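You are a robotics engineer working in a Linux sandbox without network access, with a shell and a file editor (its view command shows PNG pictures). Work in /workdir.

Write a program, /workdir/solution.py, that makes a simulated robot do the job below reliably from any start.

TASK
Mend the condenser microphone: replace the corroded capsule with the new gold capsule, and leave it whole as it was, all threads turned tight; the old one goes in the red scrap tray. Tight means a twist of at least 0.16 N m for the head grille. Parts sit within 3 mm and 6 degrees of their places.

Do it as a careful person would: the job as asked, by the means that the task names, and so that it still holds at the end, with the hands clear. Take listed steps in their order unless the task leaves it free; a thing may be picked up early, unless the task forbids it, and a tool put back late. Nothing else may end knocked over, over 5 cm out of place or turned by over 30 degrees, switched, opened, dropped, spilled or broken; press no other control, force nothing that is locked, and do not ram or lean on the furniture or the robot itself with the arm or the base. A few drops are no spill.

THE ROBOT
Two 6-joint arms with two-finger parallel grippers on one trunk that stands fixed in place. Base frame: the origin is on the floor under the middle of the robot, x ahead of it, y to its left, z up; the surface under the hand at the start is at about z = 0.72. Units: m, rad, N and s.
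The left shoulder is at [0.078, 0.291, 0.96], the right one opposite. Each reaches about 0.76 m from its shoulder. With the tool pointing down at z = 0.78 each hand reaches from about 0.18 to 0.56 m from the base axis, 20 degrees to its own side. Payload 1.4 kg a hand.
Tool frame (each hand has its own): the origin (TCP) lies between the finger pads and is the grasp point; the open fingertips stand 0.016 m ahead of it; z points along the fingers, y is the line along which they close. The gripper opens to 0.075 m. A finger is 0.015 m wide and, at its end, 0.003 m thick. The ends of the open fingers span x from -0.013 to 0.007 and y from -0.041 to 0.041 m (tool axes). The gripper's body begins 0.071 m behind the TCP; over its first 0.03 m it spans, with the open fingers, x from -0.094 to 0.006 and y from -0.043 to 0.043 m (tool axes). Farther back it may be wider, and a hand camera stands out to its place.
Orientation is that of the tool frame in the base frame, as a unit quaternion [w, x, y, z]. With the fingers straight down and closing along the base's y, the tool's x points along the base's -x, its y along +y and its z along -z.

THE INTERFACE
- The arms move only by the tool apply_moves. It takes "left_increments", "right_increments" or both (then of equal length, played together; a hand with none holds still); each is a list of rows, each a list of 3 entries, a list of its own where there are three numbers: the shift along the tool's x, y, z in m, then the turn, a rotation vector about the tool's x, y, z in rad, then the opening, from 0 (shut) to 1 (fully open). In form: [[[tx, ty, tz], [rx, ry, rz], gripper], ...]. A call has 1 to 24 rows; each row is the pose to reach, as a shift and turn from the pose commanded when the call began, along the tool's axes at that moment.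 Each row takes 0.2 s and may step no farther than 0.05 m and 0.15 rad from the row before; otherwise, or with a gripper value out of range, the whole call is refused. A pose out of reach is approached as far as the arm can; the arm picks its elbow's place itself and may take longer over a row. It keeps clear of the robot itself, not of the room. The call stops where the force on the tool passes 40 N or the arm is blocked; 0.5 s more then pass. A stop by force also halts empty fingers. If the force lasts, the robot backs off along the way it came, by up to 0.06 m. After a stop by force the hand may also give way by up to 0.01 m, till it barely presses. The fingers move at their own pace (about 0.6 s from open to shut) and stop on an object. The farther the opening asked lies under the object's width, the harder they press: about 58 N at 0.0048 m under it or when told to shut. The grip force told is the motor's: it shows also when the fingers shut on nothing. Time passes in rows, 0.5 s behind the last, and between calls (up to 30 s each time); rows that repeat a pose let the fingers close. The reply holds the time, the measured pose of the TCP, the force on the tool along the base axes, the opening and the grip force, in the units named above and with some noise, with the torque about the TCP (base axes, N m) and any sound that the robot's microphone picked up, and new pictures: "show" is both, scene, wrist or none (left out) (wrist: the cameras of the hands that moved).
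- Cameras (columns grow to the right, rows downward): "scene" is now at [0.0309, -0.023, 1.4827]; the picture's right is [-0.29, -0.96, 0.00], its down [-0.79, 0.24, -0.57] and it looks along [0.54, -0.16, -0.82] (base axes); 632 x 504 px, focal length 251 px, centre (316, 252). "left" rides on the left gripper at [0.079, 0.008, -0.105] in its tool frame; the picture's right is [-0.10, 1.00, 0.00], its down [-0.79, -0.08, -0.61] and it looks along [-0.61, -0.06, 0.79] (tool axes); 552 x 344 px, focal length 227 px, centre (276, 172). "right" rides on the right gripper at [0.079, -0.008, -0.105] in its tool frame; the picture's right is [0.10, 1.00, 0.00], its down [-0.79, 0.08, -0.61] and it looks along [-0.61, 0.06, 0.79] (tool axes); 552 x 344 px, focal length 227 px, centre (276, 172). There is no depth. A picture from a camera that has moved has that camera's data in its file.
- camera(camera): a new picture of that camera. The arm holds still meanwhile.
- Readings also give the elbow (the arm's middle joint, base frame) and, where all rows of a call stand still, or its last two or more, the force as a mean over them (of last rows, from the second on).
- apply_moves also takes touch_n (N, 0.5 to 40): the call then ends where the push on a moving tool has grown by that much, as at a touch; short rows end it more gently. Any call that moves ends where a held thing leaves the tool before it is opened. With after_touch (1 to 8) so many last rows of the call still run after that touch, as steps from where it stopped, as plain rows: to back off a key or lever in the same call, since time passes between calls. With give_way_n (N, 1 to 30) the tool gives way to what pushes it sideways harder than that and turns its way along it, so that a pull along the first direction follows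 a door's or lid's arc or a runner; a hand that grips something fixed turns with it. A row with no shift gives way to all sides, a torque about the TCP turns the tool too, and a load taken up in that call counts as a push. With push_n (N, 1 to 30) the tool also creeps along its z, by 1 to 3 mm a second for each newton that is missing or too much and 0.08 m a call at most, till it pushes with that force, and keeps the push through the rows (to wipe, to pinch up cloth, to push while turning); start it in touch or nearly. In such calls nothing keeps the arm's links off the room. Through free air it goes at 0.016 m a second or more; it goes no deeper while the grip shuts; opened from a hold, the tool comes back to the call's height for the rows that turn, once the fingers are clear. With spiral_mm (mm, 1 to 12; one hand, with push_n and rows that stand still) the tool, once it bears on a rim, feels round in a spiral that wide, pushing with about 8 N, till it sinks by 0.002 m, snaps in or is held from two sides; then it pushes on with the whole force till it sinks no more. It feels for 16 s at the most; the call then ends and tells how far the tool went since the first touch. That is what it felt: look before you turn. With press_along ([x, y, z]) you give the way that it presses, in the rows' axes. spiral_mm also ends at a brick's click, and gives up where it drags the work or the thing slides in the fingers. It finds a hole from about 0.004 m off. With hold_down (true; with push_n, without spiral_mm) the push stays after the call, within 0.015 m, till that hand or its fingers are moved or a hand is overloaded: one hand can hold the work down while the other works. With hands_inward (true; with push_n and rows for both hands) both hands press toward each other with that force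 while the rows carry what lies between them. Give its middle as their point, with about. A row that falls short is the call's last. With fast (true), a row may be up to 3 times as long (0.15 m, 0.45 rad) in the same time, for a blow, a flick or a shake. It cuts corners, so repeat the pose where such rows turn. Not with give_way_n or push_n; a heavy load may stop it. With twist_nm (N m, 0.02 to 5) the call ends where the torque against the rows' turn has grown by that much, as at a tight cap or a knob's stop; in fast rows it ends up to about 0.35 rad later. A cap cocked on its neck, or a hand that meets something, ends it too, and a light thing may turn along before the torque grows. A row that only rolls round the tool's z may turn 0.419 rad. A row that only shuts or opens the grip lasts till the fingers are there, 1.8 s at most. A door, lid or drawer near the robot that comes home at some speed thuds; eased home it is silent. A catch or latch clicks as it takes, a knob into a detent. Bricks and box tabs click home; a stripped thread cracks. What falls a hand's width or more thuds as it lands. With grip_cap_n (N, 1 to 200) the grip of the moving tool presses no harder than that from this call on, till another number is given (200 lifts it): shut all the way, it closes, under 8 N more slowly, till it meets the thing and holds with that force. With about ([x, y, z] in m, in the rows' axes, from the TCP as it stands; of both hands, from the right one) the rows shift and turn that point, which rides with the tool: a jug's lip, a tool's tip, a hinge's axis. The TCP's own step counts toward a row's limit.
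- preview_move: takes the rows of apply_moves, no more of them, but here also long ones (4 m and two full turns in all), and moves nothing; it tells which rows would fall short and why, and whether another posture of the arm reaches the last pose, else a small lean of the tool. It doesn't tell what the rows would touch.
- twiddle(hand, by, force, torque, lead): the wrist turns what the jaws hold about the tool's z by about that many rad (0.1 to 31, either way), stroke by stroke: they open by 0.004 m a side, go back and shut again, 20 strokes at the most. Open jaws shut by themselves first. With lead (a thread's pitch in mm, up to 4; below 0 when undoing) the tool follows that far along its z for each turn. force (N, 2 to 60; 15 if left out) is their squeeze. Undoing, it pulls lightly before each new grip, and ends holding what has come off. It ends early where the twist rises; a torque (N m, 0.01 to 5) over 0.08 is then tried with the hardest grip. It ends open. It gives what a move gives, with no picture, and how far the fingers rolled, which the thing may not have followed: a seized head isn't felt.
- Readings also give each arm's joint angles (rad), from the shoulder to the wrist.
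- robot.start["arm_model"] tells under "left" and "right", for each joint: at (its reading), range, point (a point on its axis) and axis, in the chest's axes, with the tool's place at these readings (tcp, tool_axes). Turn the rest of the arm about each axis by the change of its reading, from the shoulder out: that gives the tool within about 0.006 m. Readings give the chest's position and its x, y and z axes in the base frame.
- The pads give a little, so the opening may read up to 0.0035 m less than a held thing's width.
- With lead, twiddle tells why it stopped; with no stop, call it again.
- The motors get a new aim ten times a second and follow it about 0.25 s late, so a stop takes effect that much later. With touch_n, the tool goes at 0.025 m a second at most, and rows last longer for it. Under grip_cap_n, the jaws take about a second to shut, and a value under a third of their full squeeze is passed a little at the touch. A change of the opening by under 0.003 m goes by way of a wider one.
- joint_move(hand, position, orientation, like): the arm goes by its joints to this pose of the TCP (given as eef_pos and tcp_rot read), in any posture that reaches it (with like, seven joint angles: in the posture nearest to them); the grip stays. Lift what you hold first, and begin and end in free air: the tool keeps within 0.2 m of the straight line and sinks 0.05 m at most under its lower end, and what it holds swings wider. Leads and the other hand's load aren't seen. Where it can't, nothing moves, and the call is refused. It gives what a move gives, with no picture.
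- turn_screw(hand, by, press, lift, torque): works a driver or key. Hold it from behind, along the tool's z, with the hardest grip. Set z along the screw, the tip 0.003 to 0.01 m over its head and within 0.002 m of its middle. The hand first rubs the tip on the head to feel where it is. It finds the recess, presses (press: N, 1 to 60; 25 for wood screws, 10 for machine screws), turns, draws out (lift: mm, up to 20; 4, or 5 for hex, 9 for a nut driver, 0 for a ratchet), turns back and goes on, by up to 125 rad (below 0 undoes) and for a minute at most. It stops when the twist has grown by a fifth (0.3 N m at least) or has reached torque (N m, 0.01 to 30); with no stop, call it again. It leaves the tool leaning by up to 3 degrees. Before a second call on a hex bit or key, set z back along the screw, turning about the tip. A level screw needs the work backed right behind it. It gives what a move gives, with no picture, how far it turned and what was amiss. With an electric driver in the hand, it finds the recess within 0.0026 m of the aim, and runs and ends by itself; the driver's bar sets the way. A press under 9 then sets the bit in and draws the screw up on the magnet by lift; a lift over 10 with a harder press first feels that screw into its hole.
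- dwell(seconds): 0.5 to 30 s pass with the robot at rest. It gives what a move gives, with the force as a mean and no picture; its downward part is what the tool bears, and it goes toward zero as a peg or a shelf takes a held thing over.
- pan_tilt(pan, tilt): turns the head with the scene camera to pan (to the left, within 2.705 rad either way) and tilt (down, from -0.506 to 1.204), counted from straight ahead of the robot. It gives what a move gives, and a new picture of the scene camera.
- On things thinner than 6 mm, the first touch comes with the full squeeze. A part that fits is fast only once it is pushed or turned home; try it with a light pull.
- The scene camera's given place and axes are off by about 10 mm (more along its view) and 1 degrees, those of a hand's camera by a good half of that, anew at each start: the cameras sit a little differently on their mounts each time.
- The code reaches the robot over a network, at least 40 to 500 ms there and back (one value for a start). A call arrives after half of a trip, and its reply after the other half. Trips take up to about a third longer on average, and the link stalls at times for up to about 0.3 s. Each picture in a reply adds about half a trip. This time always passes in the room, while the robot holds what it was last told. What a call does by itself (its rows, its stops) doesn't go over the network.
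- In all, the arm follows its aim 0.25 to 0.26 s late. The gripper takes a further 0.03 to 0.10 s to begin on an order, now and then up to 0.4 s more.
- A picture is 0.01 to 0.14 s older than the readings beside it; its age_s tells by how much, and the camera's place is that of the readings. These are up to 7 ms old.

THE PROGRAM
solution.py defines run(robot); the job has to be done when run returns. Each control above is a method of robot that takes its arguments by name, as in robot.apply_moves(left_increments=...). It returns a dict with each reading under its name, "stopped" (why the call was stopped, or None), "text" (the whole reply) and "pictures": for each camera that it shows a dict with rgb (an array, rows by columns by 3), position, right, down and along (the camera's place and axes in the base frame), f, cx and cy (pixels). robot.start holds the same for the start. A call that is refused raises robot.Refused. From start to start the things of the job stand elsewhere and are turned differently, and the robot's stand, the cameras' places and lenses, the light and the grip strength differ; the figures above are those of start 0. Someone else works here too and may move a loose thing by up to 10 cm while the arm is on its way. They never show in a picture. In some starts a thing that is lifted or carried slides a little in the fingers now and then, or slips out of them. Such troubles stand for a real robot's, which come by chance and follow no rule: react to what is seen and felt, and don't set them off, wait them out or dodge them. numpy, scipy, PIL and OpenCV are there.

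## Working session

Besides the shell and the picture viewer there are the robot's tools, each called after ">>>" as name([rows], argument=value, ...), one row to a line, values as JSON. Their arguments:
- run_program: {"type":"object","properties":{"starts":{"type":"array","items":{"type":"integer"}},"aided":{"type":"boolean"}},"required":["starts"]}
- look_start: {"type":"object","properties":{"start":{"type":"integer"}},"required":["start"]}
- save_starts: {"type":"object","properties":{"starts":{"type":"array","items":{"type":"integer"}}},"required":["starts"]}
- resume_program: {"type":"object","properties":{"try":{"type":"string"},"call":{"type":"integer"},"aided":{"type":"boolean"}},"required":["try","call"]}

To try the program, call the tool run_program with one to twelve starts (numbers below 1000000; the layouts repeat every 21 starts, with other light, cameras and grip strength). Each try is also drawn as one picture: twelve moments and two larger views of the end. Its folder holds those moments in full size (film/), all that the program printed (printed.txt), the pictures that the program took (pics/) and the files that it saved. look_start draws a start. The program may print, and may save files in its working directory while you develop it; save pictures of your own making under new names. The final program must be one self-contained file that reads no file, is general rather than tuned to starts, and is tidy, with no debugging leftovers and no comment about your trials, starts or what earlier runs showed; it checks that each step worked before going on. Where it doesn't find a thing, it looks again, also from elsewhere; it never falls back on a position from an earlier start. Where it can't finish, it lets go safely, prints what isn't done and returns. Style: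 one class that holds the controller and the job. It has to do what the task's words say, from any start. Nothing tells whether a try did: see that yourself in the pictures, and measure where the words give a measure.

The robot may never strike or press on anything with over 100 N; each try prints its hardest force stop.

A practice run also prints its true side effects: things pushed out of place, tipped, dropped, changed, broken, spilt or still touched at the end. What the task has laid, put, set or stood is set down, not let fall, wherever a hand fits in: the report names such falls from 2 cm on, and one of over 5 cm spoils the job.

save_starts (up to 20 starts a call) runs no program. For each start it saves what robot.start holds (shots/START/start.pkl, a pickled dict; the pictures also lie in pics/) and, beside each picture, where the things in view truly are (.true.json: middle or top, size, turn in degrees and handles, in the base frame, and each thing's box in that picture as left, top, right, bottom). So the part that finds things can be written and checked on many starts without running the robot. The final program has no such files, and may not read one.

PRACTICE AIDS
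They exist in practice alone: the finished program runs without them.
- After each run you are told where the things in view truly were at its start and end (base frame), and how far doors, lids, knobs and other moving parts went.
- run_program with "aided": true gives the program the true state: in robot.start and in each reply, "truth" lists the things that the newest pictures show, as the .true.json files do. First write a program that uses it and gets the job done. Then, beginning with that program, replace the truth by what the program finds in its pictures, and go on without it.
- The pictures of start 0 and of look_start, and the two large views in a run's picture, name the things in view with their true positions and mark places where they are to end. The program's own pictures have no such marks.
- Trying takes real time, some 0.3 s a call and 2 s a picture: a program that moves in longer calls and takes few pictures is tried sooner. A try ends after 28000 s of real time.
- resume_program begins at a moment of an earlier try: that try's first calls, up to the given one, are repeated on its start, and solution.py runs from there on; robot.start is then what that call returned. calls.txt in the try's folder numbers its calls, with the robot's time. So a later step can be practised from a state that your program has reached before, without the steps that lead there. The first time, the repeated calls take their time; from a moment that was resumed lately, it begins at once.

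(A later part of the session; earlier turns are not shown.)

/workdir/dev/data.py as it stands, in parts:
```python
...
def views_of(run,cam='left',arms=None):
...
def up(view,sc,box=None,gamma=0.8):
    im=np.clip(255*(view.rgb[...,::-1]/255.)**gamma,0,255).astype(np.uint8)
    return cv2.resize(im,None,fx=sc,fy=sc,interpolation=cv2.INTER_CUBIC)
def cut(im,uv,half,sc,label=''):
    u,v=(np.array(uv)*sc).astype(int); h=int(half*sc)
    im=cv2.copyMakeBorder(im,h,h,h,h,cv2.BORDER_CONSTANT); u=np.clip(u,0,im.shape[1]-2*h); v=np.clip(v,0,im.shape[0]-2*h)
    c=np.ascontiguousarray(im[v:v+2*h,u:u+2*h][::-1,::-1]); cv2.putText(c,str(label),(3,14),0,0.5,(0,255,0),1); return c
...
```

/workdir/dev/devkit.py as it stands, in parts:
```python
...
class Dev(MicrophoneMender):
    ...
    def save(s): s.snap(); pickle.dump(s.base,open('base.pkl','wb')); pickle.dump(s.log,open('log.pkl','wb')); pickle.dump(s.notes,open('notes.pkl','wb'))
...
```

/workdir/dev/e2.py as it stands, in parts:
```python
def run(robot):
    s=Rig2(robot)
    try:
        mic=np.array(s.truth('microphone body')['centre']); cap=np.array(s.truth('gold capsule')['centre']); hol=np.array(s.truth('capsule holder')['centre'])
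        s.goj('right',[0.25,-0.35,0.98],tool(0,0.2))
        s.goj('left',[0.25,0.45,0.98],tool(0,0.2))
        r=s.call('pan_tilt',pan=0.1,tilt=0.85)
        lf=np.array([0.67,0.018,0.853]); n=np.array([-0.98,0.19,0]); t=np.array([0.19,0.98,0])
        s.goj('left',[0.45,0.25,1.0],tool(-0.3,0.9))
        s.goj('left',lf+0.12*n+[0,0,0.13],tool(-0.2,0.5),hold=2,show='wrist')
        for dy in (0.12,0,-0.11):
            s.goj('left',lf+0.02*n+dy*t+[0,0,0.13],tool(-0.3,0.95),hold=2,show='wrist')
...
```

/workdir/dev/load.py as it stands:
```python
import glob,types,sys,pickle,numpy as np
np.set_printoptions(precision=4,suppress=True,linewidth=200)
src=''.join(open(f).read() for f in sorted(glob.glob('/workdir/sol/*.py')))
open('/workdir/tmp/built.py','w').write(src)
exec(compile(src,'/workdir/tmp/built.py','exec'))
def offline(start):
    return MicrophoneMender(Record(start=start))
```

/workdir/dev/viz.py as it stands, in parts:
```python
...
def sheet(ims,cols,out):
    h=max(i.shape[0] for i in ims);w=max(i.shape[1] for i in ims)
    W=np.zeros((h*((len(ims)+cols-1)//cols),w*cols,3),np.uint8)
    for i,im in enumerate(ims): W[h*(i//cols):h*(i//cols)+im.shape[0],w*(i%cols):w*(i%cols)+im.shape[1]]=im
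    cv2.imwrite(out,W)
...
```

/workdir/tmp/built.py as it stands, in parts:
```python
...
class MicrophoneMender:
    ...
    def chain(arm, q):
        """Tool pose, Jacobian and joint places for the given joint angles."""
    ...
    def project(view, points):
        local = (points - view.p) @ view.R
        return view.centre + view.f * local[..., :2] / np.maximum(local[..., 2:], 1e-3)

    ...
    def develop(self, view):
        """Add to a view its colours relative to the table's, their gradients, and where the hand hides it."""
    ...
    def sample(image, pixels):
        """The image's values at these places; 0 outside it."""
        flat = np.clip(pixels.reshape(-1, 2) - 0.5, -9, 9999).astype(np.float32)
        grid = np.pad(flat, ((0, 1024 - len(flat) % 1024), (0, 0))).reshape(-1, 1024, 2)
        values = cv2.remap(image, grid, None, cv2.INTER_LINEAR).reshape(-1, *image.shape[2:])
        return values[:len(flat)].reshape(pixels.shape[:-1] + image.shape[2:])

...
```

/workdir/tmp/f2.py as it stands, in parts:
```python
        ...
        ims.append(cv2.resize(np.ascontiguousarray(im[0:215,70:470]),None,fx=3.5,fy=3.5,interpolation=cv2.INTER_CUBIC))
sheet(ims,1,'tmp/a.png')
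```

View /workdir/tmp/m.png

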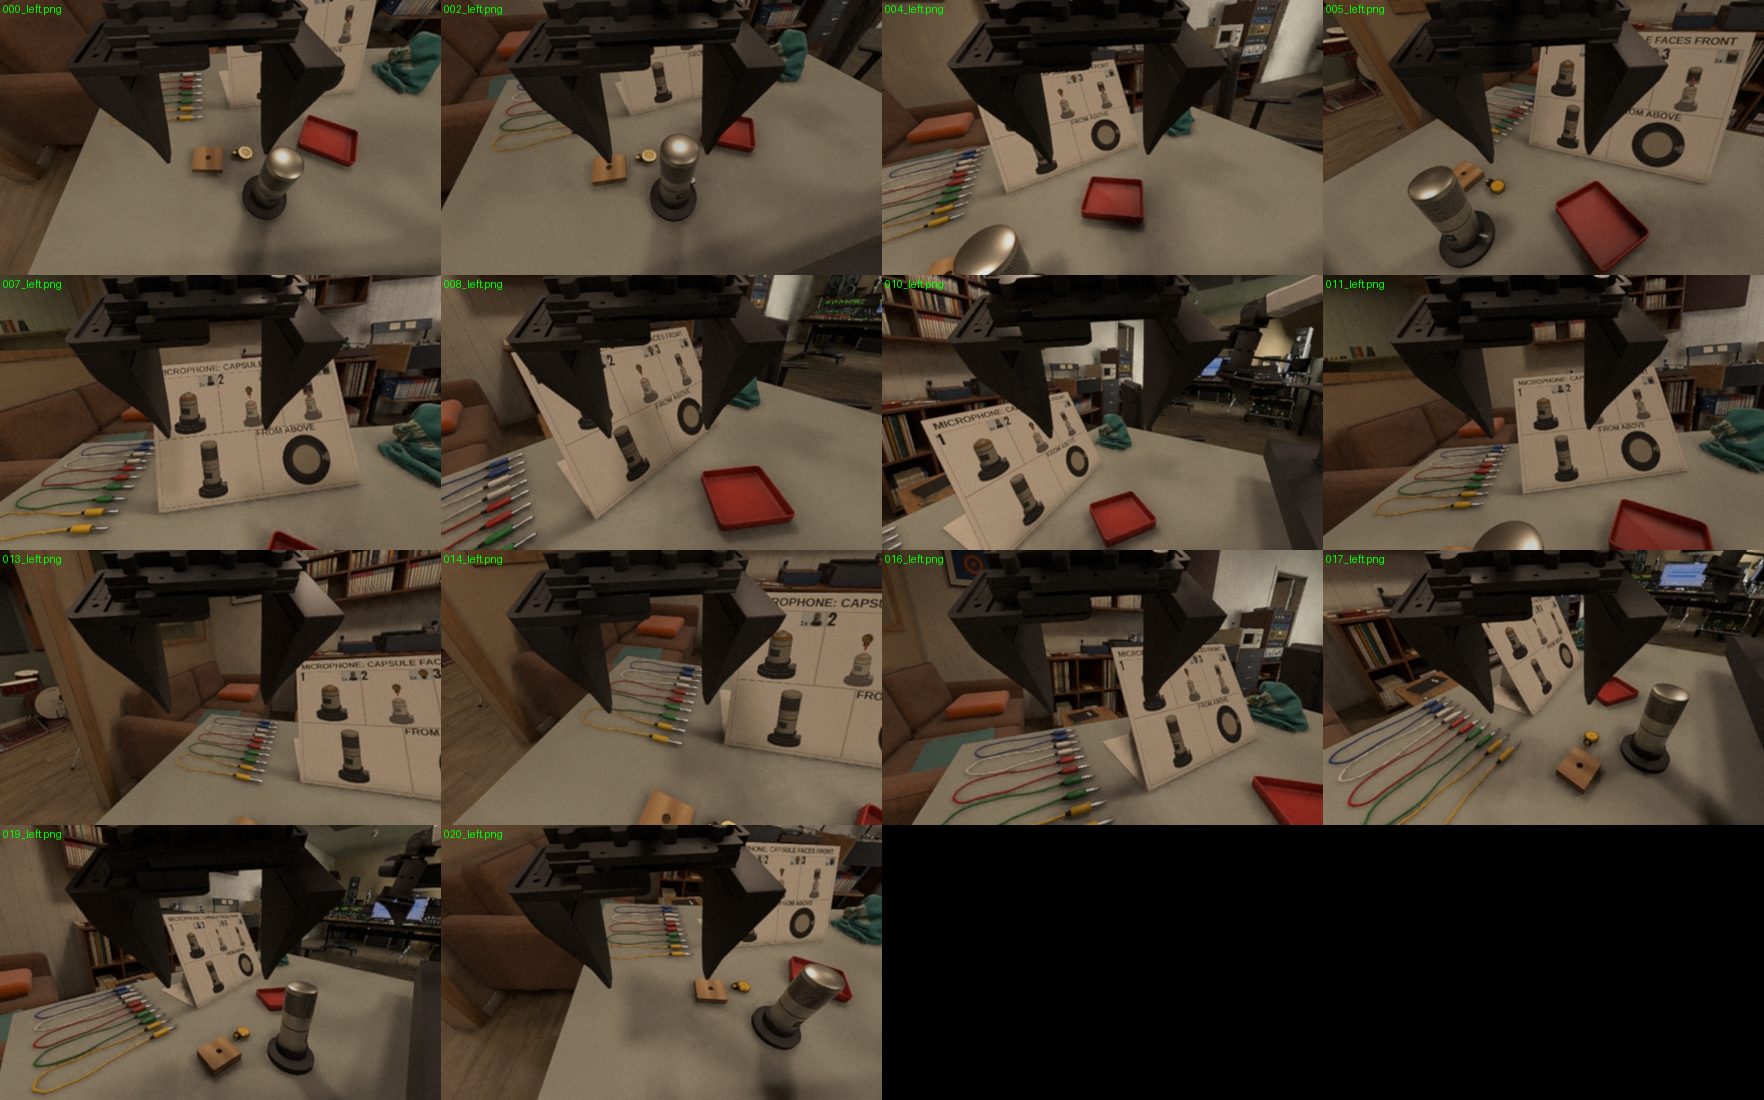

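```bash
cd /workdir; cat > dev/sv.py <<'E'
import sys; sys.path.insert(0,'dev')
from data import *
import glob
SV=sorted(glob.glob('runs/019_*'),key=lambda r:int(r.split('start')[1]))
def survey(r):
    m,V=views_of(r[5:]); V=[v for k,v in V.items() if k>0]
    T={}
    for v in V: T.update(v.truth)
    for v in V: m.develop(v)
    return m,V,T
E
cat > tmp/t1.py <<'E'
import sys; sys.path.insert(0,'dev')
from sv import *
ims=[]
for r in SV:
    m,V,T=survey(r); c=np.array(T['gold capsule']['centre']); row=[]
    for v in sorted(V,key=lambda v:np.linalg.norm(v.p-c)):
        px=m.project(v,c)
        if m.sample(v.off_hand,px[None])[0]>15 and 15<px[0]<537 and 15<px[1]<329 and len(row)<9: row.append(cut(up(v,3),px,30,3,r[9:]))
    ims+=row+[np.zeros((180,180,3),np.uint8)]*(9-len(row))
viz.sheet(ims[:54],9,'tmp/a.png'); viz.sheet(ims[54:],9,'tmp/b.png')
E
python tmp/t1.py
```

```text
(no output)
```

View /workdir/tmp/a.png

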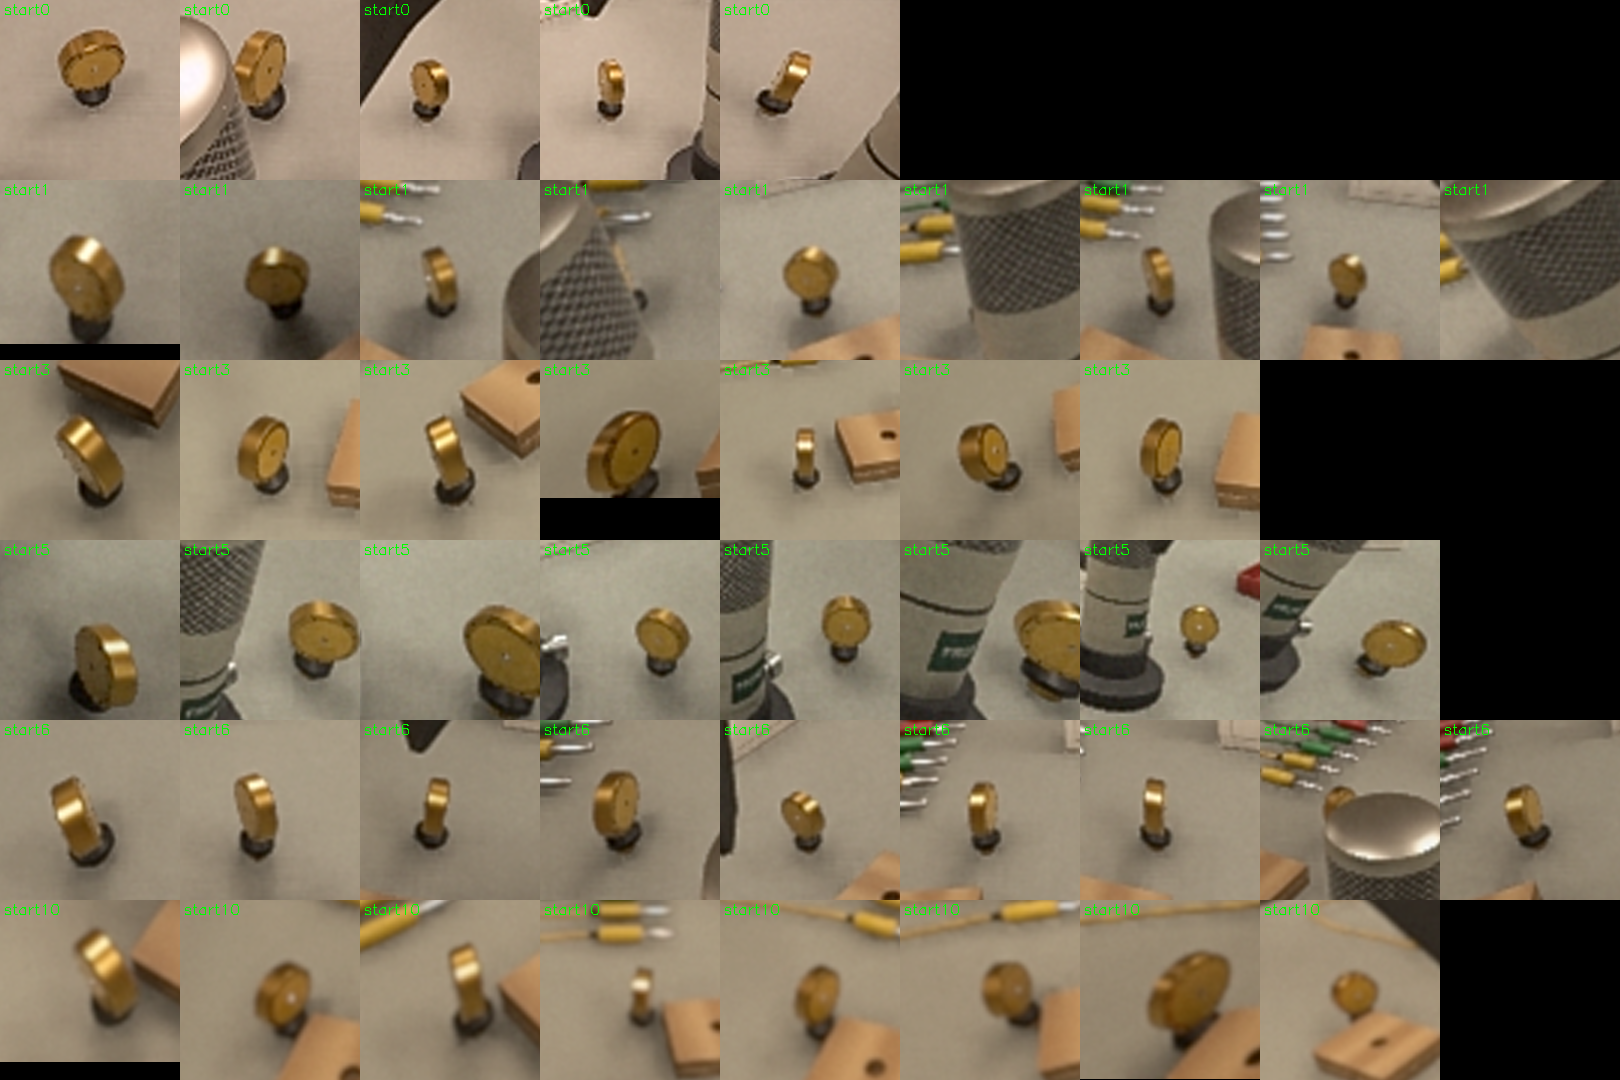

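View /workdir/tmp/b.png

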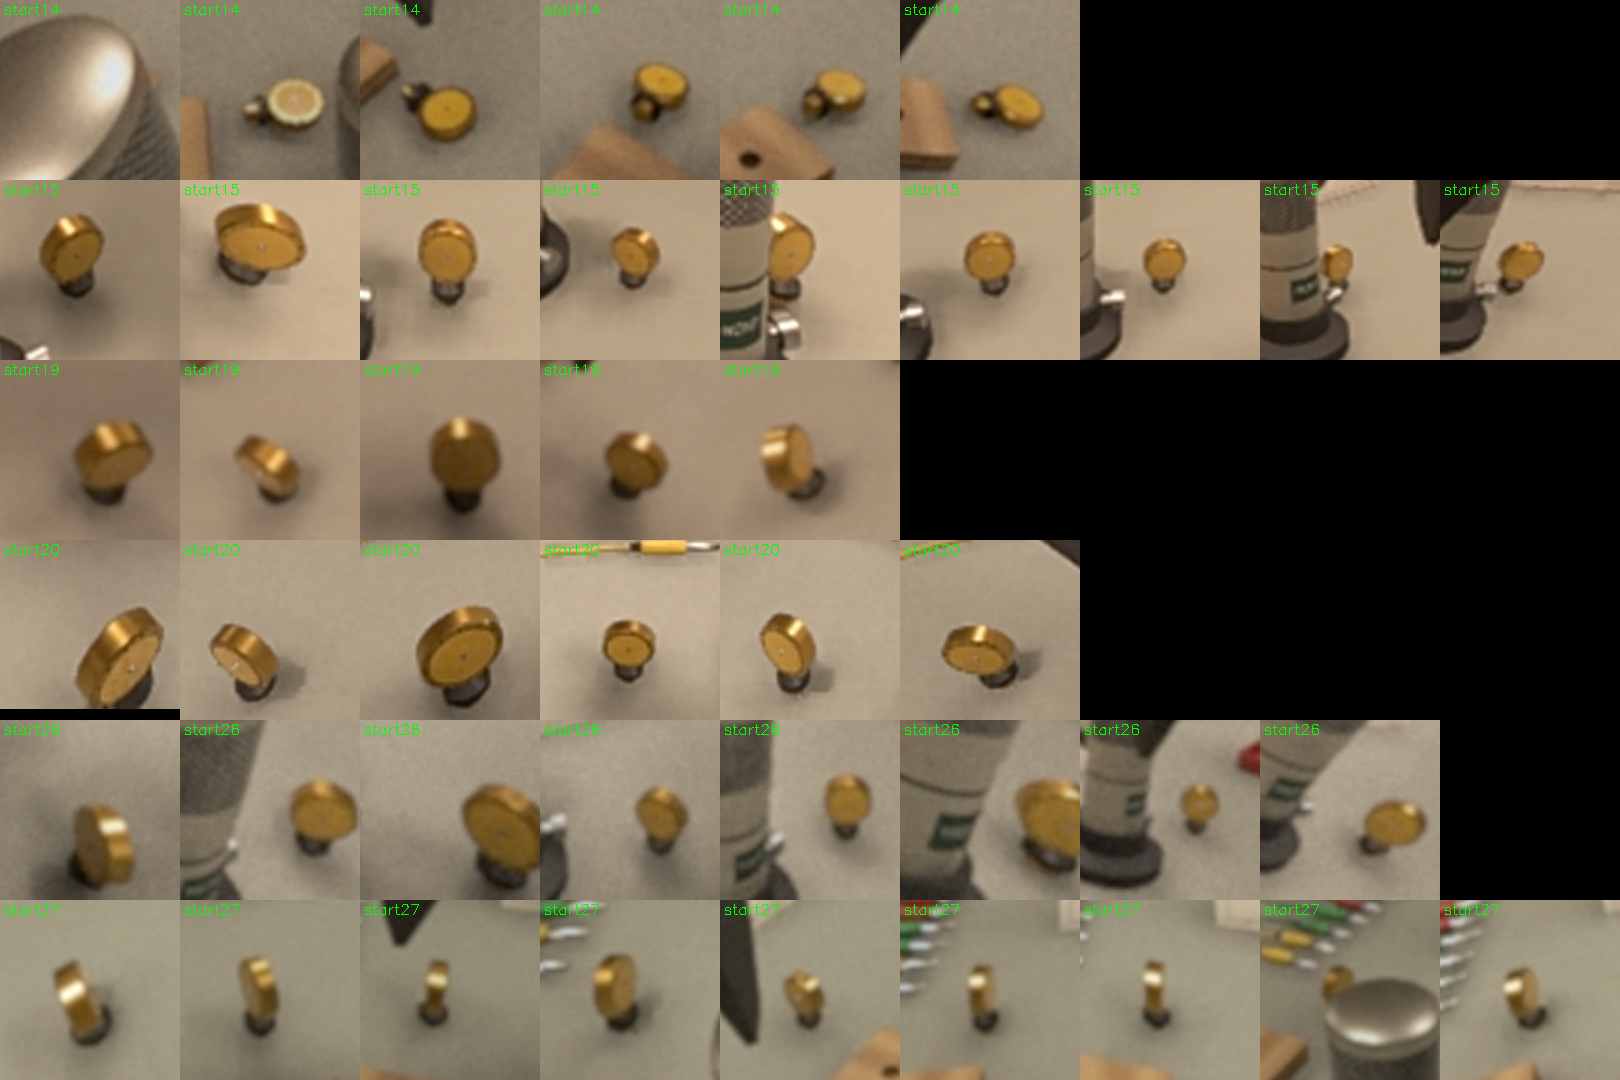

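```bash
cd /workdir; cat > tmp/t2.py <<'E'
import sys; sys.path.insert(0,'dev')
from sv import *
ims=[]
for r in SV:
    m,V,T=survey(r); out=[r[9:]]
    mic=np.array(T['microphone body']['centre']); yaw=np.radians(T['microphone body']['yaw'])
    spots=dict(gold=np.array(T['gold capsule']['centre'])+[0,0,0.008 if T['gold capsule']['tilt']==0 else 0],holder=np.array(T['capsule holder']['centre'])+[0.015,0.015,0.005],tray=T['red scrap tray']['centre'],base=mic*[1,1,0]+[-0.02,0,0.735],mesh=mic*[1,1,0]+[-0.02,0,0.85])
    if 'yellow jack plug' in T: spots['plug']=np.array(T['yellow jack plug']['centre'])+[0,0.01,0]
    for k,c in spots.items():
        cs=[]
        for v in V:
            px=m.project(v,np.array(c))[None]
            if m.sample(v.off_hand,px)[0]>5: cs.append(m.sample(v.colour,px)[0])
        c=np.median(cs,0); out.append(f'{k} {c.round(2)}')
    print(*out)
    g=np.stack(np.meshgrid(np.arange(0.75,0.15,-0.002),np.arange(0.62,-0.48,-0.002),[0.722],indexing='ij'),-1)[:,:,0]
    S=[]
    for v in V:
        px=m.project(v,g); c=m.sample(v.colour,px); c[m.sample(v.off_hand,px)<3]=np.nan; S.append(c)
    im=np.nan_to_num(np.nanmedian(S,0)); ims.append(np.clip(im[...,::-1]*150,0,255).astype(np.uint8))
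viz.sheet(ims,3,'tmp/a.png')
E
python tmp/t2.py 2>/dev/null
```

```text
start0 gold [0.88 0.83 0.84] holder [1.22 1.   0.74] tray [1.02 0.34 0.31] base [0.41 0.39 0.42] mesh [1.03 1.04 1.05] plug [1.01 0.82 0.26]
start1 gold [1.06 0.95 0.77] holder [1.2  0.97 0.73] tray [1.08 0.41 0.38] base [0.2  0.18 0.19] mesh [0.36 0.35 0.33] plug [0.54 0.45 0.29]
start3 gold [0.9 0.7 0.2] holder [1.21 1.05 0.79] tray [1.26 0.54 0.53] base [0.18 0.18 0.18] mesh [0.42 0.43 0.42] plug [0.46 0.5  0.25]
start5 gold [1.03 1.04 1.04] holder [1.1  0.87 0.64] tray [1.03 0.34 0.32] base [0.15 0.14 0.14] mesh [0.38 0.37 0.37] plug [0.62 0.59 0.5 ]
start6 gold [1.05 0.98 0.62] holder [1.22 0.99 0.76] tray [1.06 0.36 0.33] base [0.15 0.14 0.13] mesh [0.37 0.35 0.34] plug [0.76 0.7  0.34]
start10 gold [0.88 0.73 0.55] holder [1.12 0.89 0.66] tray [1.03 0.36 0.33] base [0.18 0.17 0.16] mesh [0.41 0.4  0.38] plug [0.78 0.74 0.62]
start14 gold [0.87 0.85 0.72] holder [1.2  0.96 0.73] tray [1.14 0.49 0.48] base [0.19 0.18 0.16] mesh [0.33 0.31 0.29] plug [0.57 0.54 0.39]
start15 gold [0.88 0.71 0.3 ] holder [1.22 0.99 0.74] tray [1.06 0.4  0.38] base [0.31 0.3  0.31] mesh [0.42 0.43 0.42] plug [1.12 0.95 0.46]
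start19 gold [0.93 0.75 0.48] holder [1.   0.92 0.87] tray [1.02 0.38 0.36] base [0.3  0.28 0.27] mesh [0.41 0.4  0.38] plug [0.6  0.51 0.3 ]
start20 gold [0.97 0.95 0.92] holder [1.12 1.   0.82] tray [1.01 0.35 0.32] base [0.32 0.32 0.32] mesh [0.43 0.41 0.4 ] plug [0.65 0.55 0.32]
start26 gold [1.01 1.01 1.02] holder [1.12 0.89 0.66] tray [1.02 0.34 0.32] base [0.16 0.15 0.14] mesh [0.43 0.41 0.4 ] plug [0.71 0.71 0.46]
start27 gold [1.04 1.03 0.86] holder [1.25 1.   0.77] tray [1.   0.34 0.32] base [0.17 0.16 0.16] mesh [0.4  0.4  0.39] plug [0.83 0.75 0.39]
```

View /workdir/tmp/a.png

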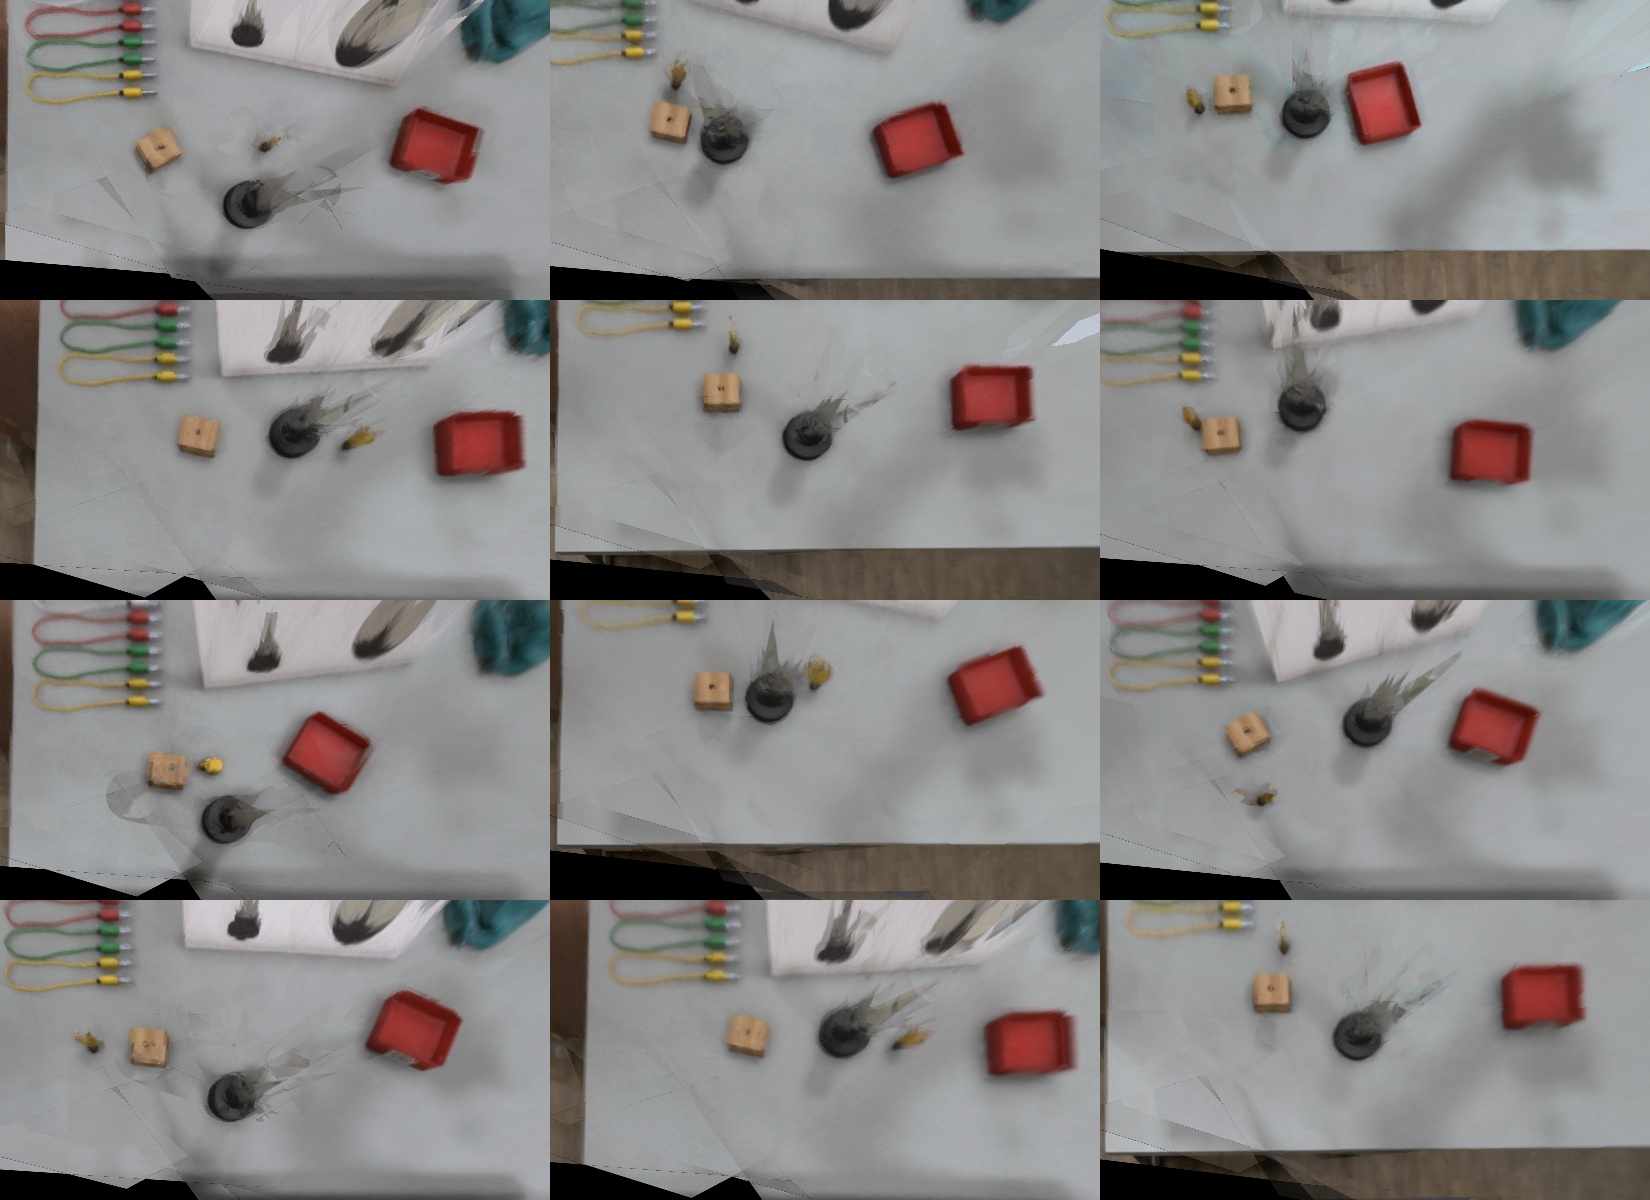

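```bash
cd /workdir; ls runs/018_start2/film runs/014_start2/film; python - <<'E'
from PIL import Image
import glob
fs=sorted(glob.glob('runs/014_start2/film/*'))
ims=[Image.open(f).convert('RGB') for f in fs]; print([i.size for i in ims])
W=Image.new('RGB',(ims[0].width*2,ims[0].height*2))
for k,i in enumerate([2,5,8,-1]): W.paste(ims[i].resize(ims[0].size),(ims[0].width*(k%2),ims[0].height*(k//2)))
W.save('tmp/a.png')
E
python - <<'E'
import sys; sys.path.insert(0,'/workdir/dev')
import os; os.chdir('/workdir')
from load import *
m=offline(pickle.load(open('shots/0/start.pkl','rb'))); a=m.arms['left']
p,R,J,pl=m.chain(a,a.command); print((pl-p)@R); print(pl)
E
```

```text
runs/014_start2/film:
00_213s.png
01_225s.png
02_241s.png
03_268s.png
04_287s.png
05_302s.png
06_319s.png
07_336s.png
08_358s.png
09_405s.png
10_428s.png
11_428s.png

runs/018_start2/film:
00_326s.png
01_344s.png
02_362s.png
03_384s.png
04_391s.png
05_414s.png
06_414s.png
07_438s.png
08_462s.png
09_487s.png
10_513s.png
11_530s.png
[(640, 400), (640, 400), (640, 400), (640, 400), (640, 400), (640, 400), (640, 400), (640, 400), (640, 400), (640, 400), (640, 400), (640, 400)]
[[ 0.2356  0.1289  0.0754]
 [ 0.2168  0.1206  0.0348]
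 [ 0.1829  0.1094 -0.2268]
 [-0.0445  0.0011 -0.2403]
 [-0.0796 -0.0171 -0.1664]
 [-0.0439 -0.     -0.131 ]]
[[0.0601 0.3    0.919 ]
 [0.0781 0.2912 0.9599]
 [0.1068 0.2772 1.2219]
 [0.333  0.1668 1.2388]
 [0.3693 0.149  1.1654]
 [0.3345 0.1667 1.1295]]
```

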